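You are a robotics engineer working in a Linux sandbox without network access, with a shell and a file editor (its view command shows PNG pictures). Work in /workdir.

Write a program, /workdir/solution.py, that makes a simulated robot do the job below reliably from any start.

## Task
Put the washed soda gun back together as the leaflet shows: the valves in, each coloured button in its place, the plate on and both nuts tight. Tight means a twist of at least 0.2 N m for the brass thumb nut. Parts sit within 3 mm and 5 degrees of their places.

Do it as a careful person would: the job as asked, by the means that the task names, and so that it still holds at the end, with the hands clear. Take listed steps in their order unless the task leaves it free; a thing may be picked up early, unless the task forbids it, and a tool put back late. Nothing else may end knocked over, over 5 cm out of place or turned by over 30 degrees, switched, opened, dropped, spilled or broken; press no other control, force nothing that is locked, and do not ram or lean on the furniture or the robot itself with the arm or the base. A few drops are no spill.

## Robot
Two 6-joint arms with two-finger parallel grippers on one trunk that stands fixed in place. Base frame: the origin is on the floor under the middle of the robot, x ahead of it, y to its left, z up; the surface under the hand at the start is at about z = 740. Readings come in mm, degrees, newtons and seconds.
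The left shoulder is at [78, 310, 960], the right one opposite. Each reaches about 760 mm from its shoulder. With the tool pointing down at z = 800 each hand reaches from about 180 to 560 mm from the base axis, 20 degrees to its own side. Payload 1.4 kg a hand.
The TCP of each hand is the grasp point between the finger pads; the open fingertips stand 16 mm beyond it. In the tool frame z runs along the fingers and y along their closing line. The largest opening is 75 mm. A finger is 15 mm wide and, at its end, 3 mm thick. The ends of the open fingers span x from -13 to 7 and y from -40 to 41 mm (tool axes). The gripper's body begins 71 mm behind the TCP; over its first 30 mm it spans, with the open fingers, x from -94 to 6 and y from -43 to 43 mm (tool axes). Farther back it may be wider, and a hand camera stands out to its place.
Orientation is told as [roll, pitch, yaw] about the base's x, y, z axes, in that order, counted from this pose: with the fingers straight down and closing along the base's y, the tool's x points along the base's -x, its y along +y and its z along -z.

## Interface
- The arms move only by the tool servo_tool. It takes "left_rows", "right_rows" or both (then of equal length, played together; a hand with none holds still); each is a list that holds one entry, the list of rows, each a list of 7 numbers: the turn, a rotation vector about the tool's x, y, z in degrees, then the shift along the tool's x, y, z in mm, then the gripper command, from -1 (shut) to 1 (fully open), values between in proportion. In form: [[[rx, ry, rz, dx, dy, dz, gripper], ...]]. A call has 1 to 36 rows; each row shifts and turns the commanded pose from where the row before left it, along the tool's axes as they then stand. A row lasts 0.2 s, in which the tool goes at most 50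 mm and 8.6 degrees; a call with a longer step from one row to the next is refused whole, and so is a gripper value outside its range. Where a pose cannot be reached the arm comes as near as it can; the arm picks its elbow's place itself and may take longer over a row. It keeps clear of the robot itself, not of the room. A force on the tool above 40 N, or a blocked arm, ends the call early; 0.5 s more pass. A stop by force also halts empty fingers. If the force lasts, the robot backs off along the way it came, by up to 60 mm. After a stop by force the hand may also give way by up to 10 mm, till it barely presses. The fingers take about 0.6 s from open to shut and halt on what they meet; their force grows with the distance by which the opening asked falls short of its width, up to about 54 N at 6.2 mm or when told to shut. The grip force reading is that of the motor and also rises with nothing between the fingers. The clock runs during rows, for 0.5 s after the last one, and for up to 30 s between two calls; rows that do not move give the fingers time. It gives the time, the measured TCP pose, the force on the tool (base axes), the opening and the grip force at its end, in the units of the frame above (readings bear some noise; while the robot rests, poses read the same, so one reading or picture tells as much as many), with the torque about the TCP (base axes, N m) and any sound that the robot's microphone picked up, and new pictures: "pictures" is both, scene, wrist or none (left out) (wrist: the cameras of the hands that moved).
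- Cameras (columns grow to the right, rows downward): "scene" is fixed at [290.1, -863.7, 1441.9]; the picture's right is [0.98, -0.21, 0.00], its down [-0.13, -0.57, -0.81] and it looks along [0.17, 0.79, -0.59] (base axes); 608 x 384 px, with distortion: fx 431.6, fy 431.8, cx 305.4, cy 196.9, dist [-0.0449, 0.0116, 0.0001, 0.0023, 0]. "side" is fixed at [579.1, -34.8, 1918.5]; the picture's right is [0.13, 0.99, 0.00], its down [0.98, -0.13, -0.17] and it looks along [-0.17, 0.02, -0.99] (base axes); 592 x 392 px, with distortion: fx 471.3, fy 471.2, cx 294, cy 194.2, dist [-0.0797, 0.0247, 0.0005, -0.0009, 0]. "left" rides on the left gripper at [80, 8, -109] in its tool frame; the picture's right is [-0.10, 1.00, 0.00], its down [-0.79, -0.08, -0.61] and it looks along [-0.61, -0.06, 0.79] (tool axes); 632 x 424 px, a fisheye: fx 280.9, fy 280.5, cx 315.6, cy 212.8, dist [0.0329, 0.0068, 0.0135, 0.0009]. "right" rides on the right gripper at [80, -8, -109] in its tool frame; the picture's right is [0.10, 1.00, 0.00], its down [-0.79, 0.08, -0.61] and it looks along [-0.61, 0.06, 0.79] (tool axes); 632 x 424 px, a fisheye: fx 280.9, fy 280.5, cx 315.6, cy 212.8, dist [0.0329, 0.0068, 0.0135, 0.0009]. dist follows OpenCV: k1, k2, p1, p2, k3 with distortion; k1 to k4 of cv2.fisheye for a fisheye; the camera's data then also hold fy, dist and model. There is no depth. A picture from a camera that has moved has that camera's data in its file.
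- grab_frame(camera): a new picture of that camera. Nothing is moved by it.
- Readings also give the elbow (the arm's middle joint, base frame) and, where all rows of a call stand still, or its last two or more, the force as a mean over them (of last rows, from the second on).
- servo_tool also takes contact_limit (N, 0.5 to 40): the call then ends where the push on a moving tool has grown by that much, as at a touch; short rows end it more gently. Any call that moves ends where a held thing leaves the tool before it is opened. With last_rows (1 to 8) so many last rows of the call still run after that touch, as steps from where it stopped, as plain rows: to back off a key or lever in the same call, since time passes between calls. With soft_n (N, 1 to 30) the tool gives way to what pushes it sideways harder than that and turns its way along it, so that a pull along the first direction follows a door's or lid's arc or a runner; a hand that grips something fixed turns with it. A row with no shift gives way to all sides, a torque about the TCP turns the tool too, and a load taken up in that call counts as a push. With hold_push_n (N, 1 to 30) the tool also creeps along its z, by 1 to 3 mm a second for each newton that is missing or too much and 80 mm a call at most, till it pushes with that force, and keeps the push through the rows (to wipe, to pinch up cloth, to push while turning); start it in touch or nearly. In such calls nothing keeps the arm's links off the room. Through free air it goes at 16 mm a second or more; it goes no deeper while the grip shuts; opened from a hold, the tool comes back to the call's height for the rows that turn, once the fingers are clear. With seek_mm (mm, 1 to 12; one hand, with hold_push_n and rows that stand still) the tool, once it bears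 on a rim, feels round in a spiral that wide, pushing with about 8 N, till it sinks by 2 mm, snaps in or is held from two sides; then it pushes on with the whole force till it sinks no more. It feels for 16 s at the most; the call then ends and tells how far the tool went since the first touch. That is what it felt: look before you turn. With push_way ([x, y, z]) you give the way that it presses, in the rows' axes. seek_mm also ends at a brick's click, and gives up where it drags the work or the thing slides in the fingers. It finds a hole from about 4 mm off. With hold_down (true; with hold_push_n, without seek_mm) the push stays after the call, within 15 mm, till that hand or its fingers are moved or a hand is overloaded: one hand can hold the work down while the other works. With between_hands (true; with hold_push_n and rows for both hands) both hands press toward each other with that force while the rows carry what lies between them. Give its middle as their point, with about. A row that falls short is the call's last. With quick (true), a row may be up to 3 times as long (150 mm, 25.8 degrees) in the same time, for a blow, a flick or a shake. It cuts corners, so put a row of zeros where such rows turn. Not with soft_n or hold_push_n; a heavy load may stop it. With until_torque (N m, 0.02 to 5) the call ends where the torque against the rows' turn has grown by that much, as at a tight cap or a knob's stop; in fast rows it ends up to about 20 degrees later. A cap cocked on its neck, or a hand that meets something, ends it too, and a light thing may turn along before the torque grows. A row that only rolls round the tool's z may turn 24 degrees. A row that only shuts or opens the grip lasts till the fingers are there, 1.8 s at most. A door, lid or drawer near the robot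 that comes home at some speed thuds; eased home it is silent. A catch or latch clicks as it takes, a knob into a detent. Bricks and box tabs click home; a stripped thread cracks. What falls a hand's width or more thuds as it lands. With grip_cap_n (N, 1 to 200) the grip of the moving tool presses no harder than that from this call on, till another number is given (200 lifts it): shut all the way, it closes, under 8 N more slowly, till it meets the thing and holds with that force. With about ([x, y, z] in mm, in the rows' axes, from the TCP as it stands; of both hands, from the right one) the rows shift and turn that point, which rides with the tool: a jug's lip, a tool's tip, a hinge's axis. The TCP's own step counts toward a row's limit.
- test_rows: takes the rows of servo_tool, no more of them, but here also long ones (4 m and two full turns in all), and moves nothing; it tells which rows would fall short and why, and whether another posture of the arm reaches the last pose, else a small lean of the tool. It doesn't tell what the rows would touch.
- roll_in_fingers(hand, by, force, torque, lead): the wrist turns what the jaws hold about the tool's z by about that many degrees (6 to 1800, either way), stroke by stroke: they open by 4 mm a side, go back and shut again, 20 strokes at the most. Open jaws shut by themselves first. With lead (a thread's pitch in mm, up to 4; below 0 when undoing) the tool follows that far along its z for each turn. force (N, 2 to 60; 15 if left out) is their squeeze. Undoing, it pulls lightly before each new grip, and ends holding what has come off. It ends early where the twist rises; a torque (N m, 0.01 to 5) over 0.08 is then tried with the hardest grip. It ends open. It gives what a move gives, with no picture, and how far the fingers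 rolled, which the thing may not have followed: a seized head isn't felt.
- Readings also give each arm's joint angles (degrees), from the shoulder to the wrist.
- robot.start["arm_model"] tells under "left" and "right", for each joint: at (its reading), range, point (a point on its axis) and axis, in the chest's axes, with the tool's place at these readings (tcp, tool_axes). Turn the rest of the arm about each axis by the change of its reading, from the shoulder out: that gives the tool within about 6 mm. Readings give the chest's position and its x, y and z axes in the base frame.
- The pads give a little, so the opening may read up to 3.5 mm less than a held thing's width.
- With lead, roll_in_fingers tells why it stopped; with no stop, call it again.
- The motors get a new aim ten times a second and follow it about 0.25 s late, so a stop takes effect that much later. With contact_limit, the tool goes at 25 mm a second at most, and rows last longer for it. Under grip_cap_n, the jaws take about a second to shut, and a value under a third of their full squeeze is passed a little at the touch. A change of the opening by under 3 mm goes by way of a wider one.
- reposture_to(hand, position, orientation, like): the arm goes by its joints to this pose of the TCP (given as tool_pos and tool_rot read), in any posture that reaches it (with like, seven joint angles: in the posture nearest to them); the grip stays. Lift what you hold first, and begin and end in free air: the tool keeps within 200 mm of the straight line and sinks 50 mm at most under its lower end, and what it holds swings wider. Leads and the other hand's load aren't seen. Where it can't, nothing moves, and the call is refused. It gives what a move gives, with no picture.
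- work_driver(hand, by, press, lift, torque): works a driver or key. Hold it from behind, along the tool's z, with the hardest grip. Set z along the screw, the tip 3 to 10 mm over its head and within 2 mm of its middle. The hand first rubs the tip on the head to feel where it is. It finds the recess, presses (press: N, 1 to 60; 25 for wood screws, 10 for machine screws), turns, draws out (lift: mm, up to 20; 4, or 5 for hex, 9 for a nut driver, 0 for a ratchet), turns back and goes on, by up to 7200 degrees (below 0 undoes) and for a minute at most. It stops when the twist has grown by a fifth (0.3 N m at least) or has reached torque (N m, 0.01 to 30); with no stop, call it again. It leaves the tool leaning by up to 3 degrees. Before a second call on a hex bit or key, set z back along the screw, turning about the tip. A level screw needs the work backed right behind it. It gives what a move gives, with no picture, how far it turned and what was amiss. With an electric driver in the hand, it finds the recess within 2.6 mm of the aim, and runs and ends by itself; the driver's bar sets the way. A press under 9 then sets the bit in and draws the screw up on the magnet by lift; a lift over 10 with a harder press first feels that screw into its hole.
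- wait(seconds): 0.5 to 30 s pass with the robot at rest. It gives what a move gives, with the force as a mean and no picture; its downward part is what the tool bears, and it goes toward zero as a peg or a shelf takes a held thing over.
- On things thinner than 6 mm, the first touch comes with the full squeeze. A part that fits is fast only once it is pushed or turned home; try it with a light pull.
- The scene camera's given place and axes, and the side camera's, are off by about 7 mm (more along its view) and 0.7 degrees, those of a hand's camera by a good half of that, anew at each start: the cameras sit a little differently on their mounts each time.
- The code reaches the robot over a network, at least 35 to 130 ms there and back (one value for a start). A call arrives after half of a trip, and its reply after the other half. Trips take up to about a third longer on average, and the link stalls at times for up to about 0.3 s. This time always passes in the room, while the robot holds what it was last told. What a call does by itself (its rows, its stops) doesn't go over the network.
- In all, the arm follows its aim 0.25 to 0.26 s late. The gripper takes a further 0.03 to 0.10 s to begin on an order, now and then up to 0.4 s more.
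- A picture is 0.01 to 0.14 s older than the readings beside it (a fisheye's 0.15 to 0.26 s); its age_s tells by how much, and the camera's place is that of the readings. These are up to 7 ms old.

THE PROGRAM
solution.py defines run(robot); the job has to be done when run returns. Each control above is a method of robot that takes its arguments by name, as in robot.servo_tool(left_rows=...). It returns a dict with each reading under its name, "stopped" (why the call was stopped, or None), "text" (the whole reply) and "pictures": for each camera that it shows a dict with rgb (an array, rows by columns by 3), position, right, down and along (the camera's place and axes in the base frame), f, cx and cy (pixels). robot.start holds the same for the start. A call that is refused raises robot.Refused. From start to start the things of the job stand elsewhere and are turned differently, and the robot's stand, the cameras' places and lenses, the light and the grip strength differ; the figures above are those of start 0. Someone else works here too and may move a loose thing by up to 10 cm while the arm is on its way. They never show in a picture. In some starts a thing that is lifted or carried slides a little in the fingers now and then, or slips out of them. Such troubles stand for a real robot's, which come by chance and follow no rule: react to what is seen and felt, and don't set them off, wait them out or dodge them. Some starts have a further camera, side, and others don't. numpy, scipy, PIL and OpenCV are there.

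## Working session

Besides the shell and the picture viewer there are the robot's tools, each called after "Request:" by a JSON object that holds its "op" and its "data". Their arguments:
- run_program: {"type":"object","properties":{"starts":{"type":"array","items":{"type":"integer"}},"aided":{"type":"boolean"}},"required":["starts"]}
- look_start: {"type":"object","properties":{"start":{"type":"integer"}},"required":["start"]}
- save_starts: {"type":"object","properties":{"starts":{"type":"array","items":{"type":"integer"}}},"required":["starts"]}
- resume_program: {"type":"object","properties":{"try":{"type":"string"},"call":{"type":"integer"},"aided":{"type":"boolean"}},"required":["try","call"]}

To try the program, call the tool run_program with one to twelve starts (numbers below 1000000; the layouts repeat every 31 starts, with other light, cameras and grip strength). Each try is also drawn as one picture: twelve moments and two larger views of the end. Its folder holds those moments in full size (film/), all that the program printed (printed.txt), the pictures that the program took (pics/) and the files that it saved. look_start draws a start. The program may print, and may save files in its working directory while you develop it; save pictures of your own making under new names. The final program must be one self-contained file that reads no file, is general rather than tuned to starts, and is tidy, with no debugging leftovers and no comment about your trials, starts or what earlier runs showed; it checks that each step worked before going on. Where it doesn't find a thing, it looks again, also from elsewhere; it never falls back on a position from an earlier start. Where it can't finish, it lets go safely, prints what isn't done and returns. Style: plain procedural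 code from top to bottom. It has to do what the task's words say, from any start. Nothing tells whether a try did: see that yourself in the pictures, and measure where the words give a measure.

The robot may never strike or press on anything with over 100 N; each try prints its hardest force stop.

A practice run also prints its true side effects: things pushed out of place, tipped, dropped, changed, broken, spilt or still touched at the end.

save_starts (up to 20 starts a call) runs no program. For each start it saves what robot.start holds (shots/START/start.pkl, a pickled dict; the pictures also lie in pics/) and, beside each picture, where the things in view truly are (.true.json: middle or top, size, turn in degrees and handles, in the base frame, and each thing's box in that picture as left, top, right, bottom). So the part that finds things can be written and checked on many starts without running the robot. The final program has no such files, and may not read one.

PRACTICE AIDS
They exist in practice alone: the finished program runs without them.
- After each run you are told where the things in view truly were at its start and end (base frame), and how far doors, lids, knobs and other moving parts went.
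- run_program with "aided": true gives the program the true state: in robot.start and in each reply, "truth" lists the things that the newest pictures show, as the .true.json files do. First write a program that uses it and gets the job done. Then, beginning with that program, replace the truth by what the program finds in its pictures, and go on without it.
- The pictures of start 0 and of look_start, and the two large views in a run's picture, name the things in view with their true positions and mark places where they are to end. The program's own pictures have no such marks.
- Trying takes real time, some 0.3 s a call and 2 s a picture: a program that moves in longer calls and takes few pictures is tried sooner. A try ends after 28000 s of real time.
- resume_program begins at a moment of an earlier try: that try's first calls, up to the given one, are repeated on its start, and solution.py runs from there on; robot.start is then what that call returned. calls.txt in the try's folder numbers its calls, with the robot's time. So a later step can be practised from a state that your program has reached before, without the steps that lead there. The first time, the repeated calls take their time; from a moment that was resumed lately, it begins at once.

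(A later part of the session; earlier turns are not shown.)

```bash
cd /workdir; ls; cat build.sh; wc -l src/*; ls runs | tail -20
```

```text
__pycache__
build.sh
dev
lg
lst.py
mont.py
pics
runs
shots
sol_038.py
solution.py
src
src_031
src_033
src_034
src_035
src_036
src_038
start0
v
#!/bin/bash
# build.sh [final | extra dev files...]
cd /workdir
if [ "$1" = final ]; then cat src/[a-f]_*.py | grep -v '#DEV$' > solution.py
else cat src/[a-f]_*.py dev/hook.py "$@" > solution.py; fi
python -c "import ast;ast.parse(open('solution.py').read())" && wc -l solution.py
   251 src/a_geometry.py
   307 src/b_vision.py
   220 src/c_parts.py
   220 src/d_motion.py
   331 src/e_plan.py
   774 src/f_steps.py
  2103 total
036_start106
036_start107
036_start119
036_start124
036_start125
036_start126
036_start129
037_start105
038_start201
038_start202
038_start203
038_start204
038_start205
038_start206
038_start207
038_start208
038_start209
038_start210
038_start211
038_start212
```

```bash
cd /workdir; cat src/a_*.py src/b_*.py
```

```text
"""Puts the soda gun together: valves, coloured buttons, plate and two thumb nuts.

Lengths are in mm, angles in degrees, forces in N. A thing is a dict with its kind, its
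place p and its axes R in the base frame; the z axis of a small part runs from foot to top.
"""
from types import SimpleNamespace

import cv2
import numpy as np
from scipy.fft import fft2, ifft2
from scipy.ndimage import grey_dilation
from scipy.optimize import linear_sum_assignment
from scipy.spatial.transform import Rotation

X, Y, Z = np.eye(3)
TABLE, BOARD, GUN_TOP = 740.0, 750.0, 838.0

# The arms: first joint, link lengths, the TCP as seen from the wrist, stiffness in N m per degree.
SHOULDER = {'left': np.array([60.0, 300.0, 960.0]), 'right': np.array([60.0, -300.0, 960.0])}
HANDS = list(SHOULDER)
UPPER_ARM, FOREARM, WRIST, FOREARM_BEND = 264.0, 252.3, 73.9, 13.77
WRIST_TO_TCP = np.array([44.4, 0.0, 166.2])
FINGERS_DOWN = np.diag([-1.0, 1.0, -1.0])
STIFFNESS = np.array([1.4, 1.4, 1.4, 0.175, 0.175, 0.175])
# How far the gears of each joint give when upper arm, forearm and hand are level, and when the hand points sideways.
SAG = np.array([(0, 0.3, 0, 0, 0, 0), (0, 0.27, 0.06, 0, 0, 0), (0, 0.1, 0, 0.58, 0, 0), (0, 0, 0, 0, -0.85, 0)])
# How a shoulder usually stands off its place, as shift and turn, and how much that and the joints' offsets vary.
STANCE = np.array([0, 0, -0.5, 0, -0.95, 0])
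ARM_DOUBT = [[0.4, 0.15, 0.25, 2.2, 1.5, 2.2], [9, 2.5, 1.5, 0.1, 0.22, 0.01]]

# A finger, in slices along the tool's z: z, x of its back edge, y of its inner and outer side. Its front is flat.
FINGER_FRONT = 6.6
FINGER = np.array([(-71, -94, 4, 24), (-50, -72, 3, 24), (-32, -51.5, 2.2, 16.3), (-20, -38.4, 1.6, 11.25),
                   (-12, -31.8, 1.2, 7.9), (-7, -27.7, 0.95, 6.7), (5, -17.2, 0.4, 4.7), (16.5, -3.5, -0.2, 2.7)])

# The gun as the leaflet shows it, x toward the hose. Ports and colours are in the leaflet's order.
PORTS = np.array([(x, y, 0.0) for y in (14, -14) for x in (-28, 0, 28)])
COLOURS = ['blue', 'brown', 'yellow', 'green', 'red', 'orange']
STUDS = np.array([(-58.0, 0, 0), (58.0, 0, 0)])
GUN_SIDE = [(-98, 12), (-95, 17), (-71, 31), (72, 31), (101, 15.5), (127, 15)]
SEATS = ([dict(kind='valve', name='valve %d' % (k + 1), place=port) for k, port in enumerate(PORTS)]
         + [dict(kind='button', name=colour + ' button', place=port, colour=colour) for port, colour in zip(PORTS, COLOURS)]
         + [dict(kind='plate', name='plate', place=0 * X)]
         + [dict(kind='nut', name='nut %d' % (k + 1), place=stud) for k, stud in enumerate(STUDS)])
SEAT_ORDER = ['valve', 'button', 'plate', 'nut']
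RACK_HOLES = np.array([(x, y, 18.0) for y in (35, 85) for x in (-275, -230, -185)])

# Things as upright prisms with round corners: x, y, bottom, top, half length, half width, corner radius.
SOLIDS = {kind: np.array(rows, float) for kind, rows in {
    'valve': [(0, 0, -13.5, 3.5, 4, 4, 4), (0, 0, 3.5, 13.5, 6, 6, 6)],
    'button': [(0, 0, -8.5, -7, 10.5, 10.5, 10.5), (0, 0, -7, 8, 8.45, 8.45, 8.45)],
    'nut': [(0, 0, -11, -0.7, 6.1, 6.1, 6.1), (0, 0, -0.7, 11, 12.6, 12.6, 12.6)],
    'plate': [(0, 0, -2.5, 2.5, 69, 29, 9)],
    'board': [(0, 0, -10, 0, 330, 150, 14), (-230, 60, 0, 18, 62, 42, 6), (-150, -70, 0, 9, 36, 22, 8)],
    'gun': [(0, 0, -27, 0, 98, 31, 30), (110, 0, -27, 0, 46, 15, 4), (25, 0, -87, -82, 123, 45, 1),
            (-50, 0, -82, -12, 8, 37, 1), (110, 0, -82, -8, 8, 22, 1), (-80, 0, -65, -27, 14, 14, 14),
            (-58, 0, 0, 23, 3, 3, 3), (58, 0, 0, 23, 3, 3, 3), (-58, 0, 0, 4, 6, 6, 6), (58, 0, 0, 4, 6, 6, 6)],
    'leaflet': [(0, 0, -40, 0, 210, 149, 1)],
    'wall': [(0, 0, -100, 900, 200, 900, 1)],
    'stand': [(0, 0, -900, -25, 156, 440, 5), (60, 300, -100, 130, 85, 85, 85), (60, -300, -100, 130, 85, 85, 85)],
}.items()}
RADIUS = {'valve': 15, 'button': 14, 'nut': 17, 'plate': 75, 'board': 365, 'gun': 180, 'leaflet': 260, 'wall': 1300, 'stand': 520}

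# Rims that show on the small parts: radius, height, weight.
RIMS = {
    'valve': [(3.0, -13.3, .3), (4.25, -9.3, .8), (4.25, -8.1, .5), (4.25, -2.15, .8), (4.25, -1.15, .5),
              (5.9, 3.5, .7), (5.8, 13.3, 1)],
    'button': [(10.5, -8.4, 1), (10.5, -7, .7), (8.35, 7.8, 1), (6.7, -8.5, 1.3)],
    'nut': [(6.2, -11, 1), (12.5, -0.5, .8), (12.4, 10.9, 1), (3.1, 11, 2), (3.1, -11, 2)],
}

job = SimpleNamespace()


class Trouble(Exception):
    """A step did not go as it should."""


# ---------------------------------------------------------------- geometry

def length(v):
    return np.sqrt((np.asarray(v) ** 2).sum(-1))


def unit(v):
    return v / (length(v)[..., None] + 1e-12)


def turn(v):
    """Rotation matrices of rotation vectors."""
    v = np.array(v, float)
    return Rotation.from_rotvec(v.reshape(-1, 3), degrees=True).as_matrix().reshape(v.shape[:-1] + (3, 3))


def turn_of(R):
    return Rotation.from_matrix(R).as_rotvec(degrees=True)


def about(axis, angle):
    return turn(np.multiply.outer(angle, axis))


def swing(a, b):
    """The shortest rotation that takes direction a to direction b."""
    normal = np.cross(a, b)
    return about(unit(normal + 1e-9 * Y), np.degrees(np.arctan2(length(normal), (a * b).sum(-1))))


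def rotated(R, v):
    return (R @ np.asarray(v)[..., None])[..., 0]


def combinations(*ranges):
    return [values.ravel() for values in np.meshgrid(*ranges, indexing='ij')]


def bearing(v):
    return np.degrees(np.arctan2(v[..., 1], v[..., 0]))


def angle_between(a, b):
    return np.degrees(np.arccos(np.clip((unit(a) * unit(b)).sum(-1), -1, 1)))


def attitude(heading, lean, bank=0.0):
    """Tool axes with the fingers leaning from straight down toward the heading, and banked about the heading."""
    return about(Z, heading) @ about(X, bank) @ about(Y, -np.asarray(lean)) @ FINGERS_DOWN


def arm_pose(joints):
    """The tool's place and axes as seen from the shoulder."""
    base, shoulder, elbow, flex, side, roll = np.moveaxis(joints, -1, 0)
    R = about(Z, base) @ about(Y, shoulder + elbow + flex - 180) @ about(X, side) @ FINGERS_DOWN @ about(Z, roll)
    slopes = np.radians(np.stack([shoulder, shoulder + elbow - FOREARM_BEND, shoulder + elbow + flex], -1))
    out, up = 20 + np.sin(slopes) @ [UPPER_ARM, FOREARM, WRIST], np.cos(slopes) @ [UPPER_ARM, FOREARM, WRIST]
    wrist = np.stack([out * np.cos(np.radians(base)), out * np.sin(np.radians(base)), up], -1)
    return wrist + R @ WRIST_TO_TCP, R


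def arm_joints(p, R):
    """Joint angles for tool poses seen from the shoulder, and how far (mm or degrees) they are from the arm's limits."""
    wrist = p - R @ WRIST_TO_TCP
    base = bearing(wrist)
    local = about(Z, -base) @ R
    side = np.degrees(np.arcsin(np.clip(local[..., 1, 2], -1, 1)))
    pitch = np.arctan2(local[..., 0, 2], -local[..., 2, 2])
    roll = np.degrees(np.arctan2(local[..., 1, 0], local[..., 1, 1]))
    out = length(wrist[..., :2]) - 20 - WRIST * np.sin(pitch)
    up = wrist[..., 2] + WRIST * np.cos(pitch)
    span = np.hypot(out, up)
    bend = np.arccos(np.clip((span ** 2 - UPPER_ARM ** 2 - FOREARM ** 2) / (2 * UPPER_ARM * FOREARM), -1, 1))
    shoulder = np.degrees(np.arctan2(out, up) - np.arctan2(FOREARM * np.sin(bend), UPPER_ARM + FOREARM * np.cos(bend)))
    elbow = np.degrees(bend) + FOREARM_BEND
    flex = 180 - np.degrees(pitch) - shoulder - elbow
    room = np.min([UPPER_ARM + FOREARM - span, 118 - shoulder, shoulder + 88, 175 - elbow,
                   88 - abs(flex), 88 - abs(side), 118 - abs(roll)], axis=0)
    return np.stack([base, shoulder, elbow, flex, side, roll], -1), room


def shoulder_of(hand):
    stance = STANCE + job.errors[hand][1]
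    return SHOULDER[hand] + stance[:3], turn(stance[3:])


def tool_pose(hand, joints):
    (place, axes), (p, R) = shoulder_of(hand), arm_pose(joints)
    return place + p @ axes.T, axes @ R


def joints_at(hand, p, R):
    place, axes = shoulder_of(hand)
    return arm_joints((p - place) @ axes, axes.T @ R)


def read_joints(reply, hand):
    roll, pitch, yaw = reply[hand + '_tool_rot']
    R = about(Z, yaw) @ about(Y, pitch) @ about(X, roll) @ FINGERS_DOWN
    return arm_joints(reply[hand + '_tool_pos'] - SHOULDER[hand], R)[0]


def joint_errors(hand, joints):
    """By how much the joints truly stand beyond what the motors read."""
    slopes = np.concatenate([np.cumsum(joints[..., 1:4], -1) - [0, FOREARM_BEND, 0], joints[..., 4:5]], -1)
    return job.errors[hand][0] + np.sin(np.radians(slopes)) @ SAG


def new_thing(kind, p, R):
    return dict(kind=kind, p=np.array(p, float), R=R, riders=[])


def place_on(thing, local):
    return thing['p'] + np.asarray(local) @ thing['R'].T


def shift_thing(thing, shift, rotation):
    """Moves a thing, and all that is seated on it, and turns it about its own place."""
    centre = thing['p']
    for one in [thing] + thing['riders']:
        one['p'], one['R'] = centre + shift + rotation @ (one['p'] - centre), rotation @ one['R']


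def outside(solids, local):
    """Signed distances of points, given from the middle of each prism, to these prisms."""
    flat = np.abs(local[..., :2]) - solids[:, 4:6] + solids[:, 6:]
    across = length(np.maximum(flat, 0)) + np.minimum(flat.max(-1), 0) - solids[:, 6]
    along = np.abs(local[..., 2]) - (solids[:, 3] - solids[:, 2]) / 2
    return np.hypot(np.maximum(across, 0), np.maximum(along, 0)) + np.minimum(np.maximum(across, along), 0)


def from_solids(thing, points):
    solids = SOLIDS[thing['kind']]
    middles = np.c_[solids[:, :2], solids[:, 2:4].mean(1)]
    return solids, ((points - thing['p']) @ thing['R'])[..., None, :] - middles


def distance_to(thing, points):
    return outside(*from_solids(thing, points)).min(-1)


def hidden_by(thing, points, eye):
    """Tells for each point whether the thing stands between it and the eye."""
    solids, start = from_solids(thing, points)
    way = ((eye - points) @ thing['R'])[:, None] + 1e-9
    half = np.c_[solids[:, 4:6], (solids[:, 3] - solids[:, 2]) / 2] - 0.3
    middle, span = -start / way, half / np.abs(way)
    enter, leave = np.maximum((middle - span).max(-1), 0), np.minimum((middle + span).min(-1), 1)
    point, solid = crossed = np.nonzero(enter < leave)
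    within = enter[crossed] + (leave - enter)[crossed] * np.array([[0.1], [0.5], [0.9]])
    hidden = np.zeros(len(points), bool)
    hidden[point[outside(solids[solid], start[crossed] + within[..., None] * way[point, 0]).min(0) < -0.3]] = True
    if thing['kind'] == 'plate':
        faces = start + (middle[..., 2:] + np.multiply.outer([-1, 1], span[..., 2:])) * way
        hidden &= length((faces - PORTS)[..., :2]).max(0).min(1) > 8
    return hidden


def ground_at(points):
    """Height of the table, or of the highest known face, under these points."""
    ground = np.full(points.shape[:-1], TABLE)
    for thing in (job.board, job.plate, job.gun):
        solids, local = from_solids(thing, points)
        top = points[..., 2:] - local[..., 2] + (solids[:, 3] - solids[:, 2]) / 2
        under = (outside(solids, local * [1, 1, 0]) < 0) & (top < points[..., 2:])
        ground = np.maximum(ground, (top * under).max(-1))
    return ground


def resting_height(kind, axis):
    """How high the middle of a small part with this axis is over its lowest point."""
    solids = SOLIDS[kind]
    return (solids[:, 4:5] * length(axis[:2]) - solids[:, 2:4] * axis[2]).max()


# ---------------------------------------------------------------- pictures

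def new_view(hand, reply):
    picture = reply['pictures'][hand]
    view = dict(hand=hand, joints=read_joints(reply, hand), play=np.zeros(6), width=reply[hand + '_width'],
                rgb=picture['rgb'], focal=np.array([picture['f'], picture['fy']]),
                centre=np.array([picture['cx'], picture['cy']]), lens=np.array(picture['dist']))
    usual = np.median(picture['rgb'][:300:4, 80:-80:4], axis=(0, 1)) + 10
    view['level'], view['balance'] = usual.mean(), (usual.mean() / usual).astype(np.float32)
    aim(view)
    view['area'] = open_area(view, 7)
    return view


def aim(view):
    """Sets a view's hand and camera by the calibration as it stands."""
    hand = view['hand']
    view['p'], view['R'] = tool_pose(hand, view['joints'] + joint_errors(hand, view['joints']) + view['play'])
    view['eye'], view['axes'] = place_on(view, job.mount[hand]['p']), view['R'] @ job.mount[hand]['R']


def lens_bend(view, angle):
    k, square = view['lens'], angle * angle
    return 1 + square * (k[0] + square * (k[1] + square * (k[2] + square * k[3])))


def project(view, points):
    local = (points - view['eye']) @ view['axes']
    off = np.hypot(local[..., 0], local[..., 1]) + 1e-9
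    angle = np.arctan2(off, local[..., 2])
    return local[..., :2] * (angle * lens_bend(view, angle) / off)[..., None] * view['focal'] + view['centre']


def sample(image, pixels):
    flat = np.zeros((-(-pixels[..., 0].size // 1000) * 1000 + 1000, 2), np.float32)
    flat[:pixels[..., 0].size] = pixels.reshape(-1, 2)
    found = cv2.remap(image, flat.reshape(-1, 1000, 2), None, cv2.INTER_LINEAR)
    return found.reshape(len(flat), -1)[:pixels[..., 0].size].reshape(pixels.shape[:-1] + image.shape[2:])


def smoothed(view, blur=0.6):
    return cv2.GaussianBlur(view['rgb'] * view['balance'], (0, 0), blur)


def finger_corners(width, side):
    z, back, inner, outer = FINGER.T
    return np.vstack([np.c_[x, side * (width / 2 + y), z] for x in (FINGER_FRONT + 0 * z, back) for y in (inner, outer)])


def open_area(view, margin=3):
    """Mask of the pixels that show neither the hand nor the rim of the lens."""
    mask = np.zeros(view['rgb'].shape[:2], np.uint8)
    cv2.circle(mask, tuple(int(c) for c in view['centre']), int(1.1 * view['focal'][0]), 1, -1)
    palm = np.array([(x, y, z) for x in (-94, 8) for y in (-40, 0, 40) for z in (-66, -95)], float)
    for corners in (palm, finger_corners(view['width'], 1), finger_corners(view['width'], -1)):
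        for part in (corners[corners[:, 2] >= -20], corners[corners[:, 2] <= -20]):
            if len(part):
                cv2.fillConvexPoly(mask, cv2.convexHull(project(view, place_on(view, part)).round().astype(np.int32)), 0)
    return cv2.erode(mask, np.ones((2 * margin + 1,) * 2, np.uint8), borderValue=0)


def in_sight(view, area, points, things):
    seen = np.ones(len(points), bool) if area is None else sample(area, project(view, points)) > 0
    sight = unit(points - view['eye'])
    for thing in things:
        middle = thing['p'] - view['eye']
        near = seen & (middle @ middle - np.maximum(sight @ middle, 0) ** 2 < RADIUS[thing['kind']] ** 2)
        if near.any():
            seen[near] = ~hidden_by(thing, points[near], view['eye'])
    return seen


# ---------------------------------------------------------------- the edges that things show
# An edge point is a row: place, direction, weight, shade. Seen from outside, the picture is
# brighter to the left of the direction for shade 1 and darker for -1; 0 leaves it open.

def polyline(corners, step, weight=1.0, shade=0):
    rows = []
    for a, b in zip(corners, corners[1:]):
        a, b = np.array(a, float), np.array(b, float)
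        count = max(1, round(length(b - a) / step))
        rows += [np.r_[a + (b - a) * (k + 0.5) / count, unit(b - a), weight, shade] for k in range(count)]
    return np.array(rows)


def rim(middle, radius, step, weight=1.0, shade=0):
    count = max(8, int(2 * np.pi * radius / step))
    angle, zero = np.arange(count) * 2 * np.pi / count, np.zeros(count)
    cos, sin = np.cos(angle), np.sin(angle)
    return np.c_[middle + radius * np.c_[cos, sin, zero], -sin, cos, zero, zero + weight, zero + shade]


def top_outline(solid, step, weight=1.0, shade=0):
    x, y, _, z, half_x, half_y, radius = solid
    corners = [(x + sx * (half_x - radius) + radius * np.cos(a), y + sy * (half_y - radius) + radius * np.sin(a), z)
               for k, (sx, sy) in enumerate([(1, 1), (-1, 1), (-1, -1), (1, -1)]) for a in (k + np.arange(3) / 2) * np.pi / 2]
    return polyline(corners + corners[:1], step, weight, shade)


def flanks(solid, eye, step, weight):
    """The two sides of a round prism as they are seen from the eye."""
    x, y, bottom, top, radius = solid[:5]
    side = unit(np.array([y - eye[1], eye[0] - x, 0])) * radius
    steep = max(0.2, length(unit(eye - [x, y, top])[:2]))
    heights = np.arange(bottom + 0.7, top - 0.5, step / steep)
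    return np.vstack([np.c_[[x, y, 0] + s * side + np.outer(heights, Z), np.tile(np.r_[Z, weight, 0], (len(heights), 1))]
                      for s in (-1, 1)])


def fixed_edges():
    side = [(x, -y, 0) for x, y in GUN_SIDE] + [(x, y, 0) for x, y in GUN_SIDE[::-1]]
    edges = {kind: [rim(z * Z, r, 1.3, weight) for r, z, weight in rims] for kind, rims in RIMS.items()}
    edges['plate'] = ([rim(p + 2.5 * Z, 9.15, 3) for p in PORTS] + [rim(p + 2.5 * Z, 3.5, 2) for p in STUDS]
                      + [top_outline(SOLIDS['plate'][0], 4, 0.5)])
    edges['board'] = ([top_outline(SOLIDS['board'][0], 8, 0.7, 1), top_outline(SOLIDS['board'][1], 8, 0.3, 1)]
                      + [rim(p, 4.5, 3, 1, -1) for p in RACK_HOLES])
    edges['port'] = [rim(0 * Z, 4.3, 2, 1, -1), rim(0 * Z, 6.25, 2.5, 1, 1)]
    edges['gun'] = [rows + np.r_[p, [0] * 5] for p in PORTS for rows in edges['port']] + [polyline(side + side[:1], 5, 0.3, -1)]
    ends = np.vstack([polyline(side + side[:1], 2, 1, -1), top_outline(SOLIDS['gun'][2], 3)])
    edges['gun ends'] = [ends[np.abs(ends[:, 0]) > 90]]
    edges['leaflet'] = [top_outline(SOLIDS['leaflet'][0], 10)]
    return {kind: np.vstack(rows) for kind, rows in edges.items()}


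EDGES = fixed_edges()


def edges_of(thing, view):
    """Edge points of a thing and of what is seated on it, in the base frame."""
    kind, eye = thing['kind'], (view['eye'] - thing['p']) @ thing['R']
    if kind == 'fingers':
        rows = []
        for side in (1, -1):
            front, outer, back, _ = finger_corners(view['width'], side).reshape(4, -1, 3)
            rows.append(polyline([*outer[3:], front[-1]], 1.5, 1, -side))
            if view['width'] > 30:
                rows.append(polyline([front[-1], *back[:2:-1]], 1.5, 0.5, -side))
        rows = np.vstack(rows)
        rows[:, :3] -= job.mount[view['hand']]['p']
    else:
        round_ones = SOLIDS[kind] if kind in RIMS else SOLIDS[kind][6:8] if kind == 'gun' else []
        rows = np.vstack([EDGES[kind]] + [flanks(solid, eye, 1.3, 1.3) for solid in round_ones if solid[3] - solid[2] > 3])
    rows = np.c_[place_on(thing, rows[:, :3]), rows[:, 3:6] @ thing['R'].T, rows[:, 6:]]
    return np.vstack([rows] + [edges_of(rider, view) for rider in thing['riders']])


def in_picture(view, rows):
    """Pixels of edge points, and their normals, which point to the left of the edge."""
    pixels = project(view, rows[..., :3])
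    along = unit(project(view, rows[..., :3] + 0.05 * rows[..., 3:6]) - pixels)
    return pixels, np.stack([along[..., 1], -along[..., 0]], -1)


def tint_of(kind, coarse):
    """The mix of colours in which a thing's shaded edges stand out; from afar the board is told by its blue alone."""
    return np.array([0.58] * 3 if kind != 'board' else [-1, 0, 1] if coarse else [-0.6, 0.2, 0.8], np.float32)


def nearest_edges(image, pixels, normals, shade, tint, reach):
    """How far along its normal each point is from an edge of the picture, and how clear that edge is."""
    steps = np.arange(-np.ceil(reach) - 2, np.ceil(reach) + 3)
    along = normals[:, ::-1] * [1, -1]
    strip = sample(image, pixels[:, None] + steps[:, None] * normals[:, None] + np.multiply.outer([-1, 0, 1], along)[:, :, None])
    slope = (strip[:, :, 2:] - strip[:, :, :-2]).mean(0) / 2
    askew = length(strip[2, :, 1:-1] - strip[0, :, 1:-1]) / 2
    strength = np.where(shade[:, None] == 0, length(slope), np.maximum(shade[:, None] * (slope @ tint), 0))
    clear = (strength ** 2 / (strength ** 2 + 2 * askew ** 2 + 20))[:, 1:-1]
    before, here, after = strength[:, :-2], strength[:, 1:-1], strength[:, 2:]
    offset = steps[2:-2] + np.clip(0.5 * (before - after) / np.minimum(before - 2 * here + after, -1e-6), -0.5, 0.5)
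    merit = (here >= before) * (here >= after) * clear * here ** 0.3 * np.exp(-0.7 * (offset / reach) ** 2)
    best = np.arange(len(pixels)), merit.argmax(1)
    return offset[best], clear[best] * (merit[best] > 0)


def camera_motion(view):
    """How the camera shifts and turns for one degree of each joint."""
    columns = []
    for step in np.eye(6) * 0.01:
        moved = dict(view, play=view['play'] + step)
        aim(moved)
        columns.append(np.r_[moved['eye'] - view['eye'], turn_of(moved['axes'] @ view['axes'].T)] / 0.01)
    return np.array(columns).T


def adjust(views, things, doubts, reaches, others=(), calibrate=False, axes=np.eye(3)):
    """Moves things till their edges lie on those of the pictures; returns for each the share that does.

    doubts tells how far each thing may be off, as three shifts along and three turns about the axes.
    With calibrate, the arms' errors and each view's joint play are found along with them.
    """
    doubt, moved = list(np.broadcast_to(doubts, (len(things), 6))), [np.zeros(6)] * len(things)
    hands = sorted({view['hand'] for view in views})
    if calibrate:
        doubt += ARM_DOUBT * len(hands) + [[0.1, 0.1, 0.1, 0.15, 0.15, 0.15]] * len(views)
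        moved += [row for hand in hands for row in job.errors[hand]] + [view['play'] for view in views]
    stiff, moved = np.ravel(doubt) ** -2.0, np.ravel(moved)
    blockers = [one for thing in [*things, *others] for one in [thing] + thing['riders'] if one['kind'] in SOLIDS]
    sights = []
    for i, view in enumerate(views):
        area = open_area(view, 2) if blockers else np.ones(view['rgb'].shape[:2], np.uint8)
        for k, thing in enumerate(things):
            rows = edges_of(thing, view)
            rows = rows[in_sight(view, area, rows[:, :3], blockers)]
            rows[:, 6] *= np.minimum(1, 170 / length(rows[:, :3] - view['eye']))
            if len(rows):
                sights.append((i, k, (rows[:, :3] - thing['p']) @ thing['R'], rows[:, 3:6] @ thing['R'], rows[:, 6:]))
    motions = [camera_motion(view) for view in views] if calibrate else None
    for reach in reaches:
        normal_matrix, pull = np.diag(stiff), -stiff * moved
        matched, offered, shown = np.zeros(len(things)), np.zeros(len(things)), None
        for i, k, local, way, rest in sights:
            view, thing = views[i], things[k]
            if shown != i:
                shown, image = i, smoothed(view, max(0.6, reach / 10))
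            points = place_on(thing, local)
            pixels, normals = in_picture(view, np.c_[points, way @ thing['R'].T])
            miss, clear = nearest_edges(image, pixels, normals, rest[:, 1], tint_of(thing['kind'], reach > 8), reach)
            slope = ((project(view, points + 0.01 * np.eye(3)[:, None]) - pixels) * normals).sum(-1).T / 0.01
            jacobian, blocks = np.c_[slope @ axes, np.radians(np.cross(points - thing['p'], slope)) @ axes], [k]
            if calibrate:
                by_joint = -np.c_[slope, np.radians(np.cross(points - view['eye'], slope))] @ motions[i]
                by_stance = -np.c_[slope, np.radians(np.cross(points - SHOULDER[view['hand']], slope))]
                jacobian, arm = np.c_[jacobian, by_joint, by_stance, by_joint], len(things) + 2 * hands.index(view['hand'])
                blocks += [arm, arm + 1, len(things) + 2 * len(hands) + i]
            weight = rest[:, 0] * clear / (1 + (miss / (0.4 * reach)) ** 2) / max(1.2, 0.8 * reach) ** 2
            index = np.ravel(6 * np.array(blocks)[:, None] + np.arange(6))
            normal_matrix[np.ix_(index, index)] += jacobian.T @ (jacobian * weight[:, None])
            pull[index] += jacobian.T @ (weight * miss)
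            matched[k] += rest[:, 0] @ (clear * np.exp(-0.5 * miss ** 2))
            offered[k] += rest[:, 0].sum()
        step = np.linalg.solve(normal_matrix, pull)
        moved = moved + step
        for thing, change in zip(things, step.reshape(-1, 6)):
            shift_thing(thing, axes @ change[:3], turn(axes @ change[3:]))
        if calibrate:
            found = moved.reshape(-1, 6)[len(things):]
            job.errors.update(zip(hands, found[:2 * len(hands)].reshape(-1, 2, 6)))
            for view, play in zip(views, found[2 * len(hands):]):
                view['play'] = play
                aim(view)
    return matched / (offered + 3)


def find_mount(hand, views):
    """Corrects the camera's place on the hand by where its pictures show the fingers, starting from several guesses."""
    mount, guesses = job.mount[hand], np.c_[tuple(combinations((0, -7, 7, -14, 14), (0, -7, 7, -14, 14)))]
    own = [dict(view, eye=mount['p'], axes=mount['R']) for view in views]
    guesses = [new_thing('fingers', mount['p'] + mount['R'][:, :2] @ guess, np.eye(3)) for guess in guesses]
    shares = [adjust(own[-2:], [one], [5, 5, 5, 0.1, 0.1, 0.1], (12, 9, 6, 4, 3, 2))[0] for one in guesses]
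    fingers = new_thing('fingers', guesses[int(np.argmax(shares))]['p'], np.eye(3))
    share = adjust(own, [fingers], [4, 4, 4, 0.3, 0.3, 0.3], (9, 6, 4, 3, 2, 1.5, 1.5))[0]
    trace('mount', hand, fingers['p'] - mount['p'], share, np.sort(shares)[::-1])  #DEV
    job.mount[hand] = dict(p=mount['p'] + (mount['p'] - fingers['p']) @ fingers['R'], R=fingers['R'].T @ mount['R'])
    for view in views:
        aim(view)


def locate(kind, views, height, cell):
    """Searches the whole table for a flat thing whose top is at this height; it may come out end for end."""
    xs, ys = [start + cell * np.arange(cv2.getOptimalDFTSize(int(span / cell))) for start, span in ((80, 760), (-560, 1120))]
    grid = np.stack([*np.meshgrid(xs, ys), np.full((len(ys), len(xs)), height)], -1)
    rows = EDGES[kind]
    power = 1 if rows[:, 7].any() else 2
    field, count = 0, 0.3
    for view in views:
        pixels = project(view, grid)
        weight = cv2.erode(sample(open_area(view), pixels), np.ones((5, 5), np.uint8))
        weight = weight * np.minimum(1, 300 / length(grid - view['eye'])) ** 2
        plan = cv2.GaussianBlur(sample(smoothed(view, cell / 3) @ tint_of(kind, True), pixels), (0, 0), 0.8)
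        slope = cv2.Sobel(plan, -1, 1, 0) + 1j * cv2.Sobel(plan, -1, 0, 1)
        field, count = field + weight * (slope / np.sqrt(np.abs(slope) ** 2 + 40 ** 2)) ** power, count + weight
    spectrum = fft2((field / count).astype(np.complex64))
    best = -np.inf, None
    for yaw in np.arange(-180, 0, 1.2 * cell if kind != 'board' else 2):
        R = about(Z, yaw)
        column, row = np.rint(rows[:, :3] @ R.T / cell)[:, :2].astype(int).T
        left = 1j * (rows[:, 3:6] @ R.T @ [1, 1j, 0])
        pattern = np.zeros(spectrum.shape, np.complex64)
        np.add.at(pattern, (row, column), (left * rows[:, 7] if power == 1 else left ** 2) * rows[:, 6])
        scores = ifft2(spectrum * fft2(pattern).conj()).real
        if scores.max() > best[0]:
            best = scores.max(), new_thing(kind, grid.reshape(-1, 3)[scores.argmax()] - SOLIDS[kind][0, 3] * Z, R)
    return best[1]


def find_board(hand, views):
    """Finds the board together with the arm's errors, trying several guesses of the wrist's."""
    best = 0, None
    for flex, side in ((0, 0), (4, 0), (-4, 0), (0, 4), (0, -4), (7, 0), (-7, 0)):
        job.errors[hand] = np.array([[0, 0, 0, flex, side, 0], np.zeros(6)])
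        for view in views:
            view['play'] = np.zeros(6)
            aim(view)
        board = locate('board', views, BOARD, 8)
        adjust(views, [board], [30, 30, 0.1, 0.05, 0.05, 8], (30, 25, 20, 14, 10), calibrate=True)
        share = adjust(views, [board], [30, 30, 0.1, 0.05, 0.05, 8], (7, 5, 4, 3, 2), calibrate=True)[0]
        if share > best[0]:
            best = share, board, job.errors[hand], [view['play'] for view in views]
        if share > 0.55:
            break
    share, board, job.errors[hand], plays = best
    for view, play in zip(views, plays):
        view['play'] = play
        aim(view)
    return board, share
```

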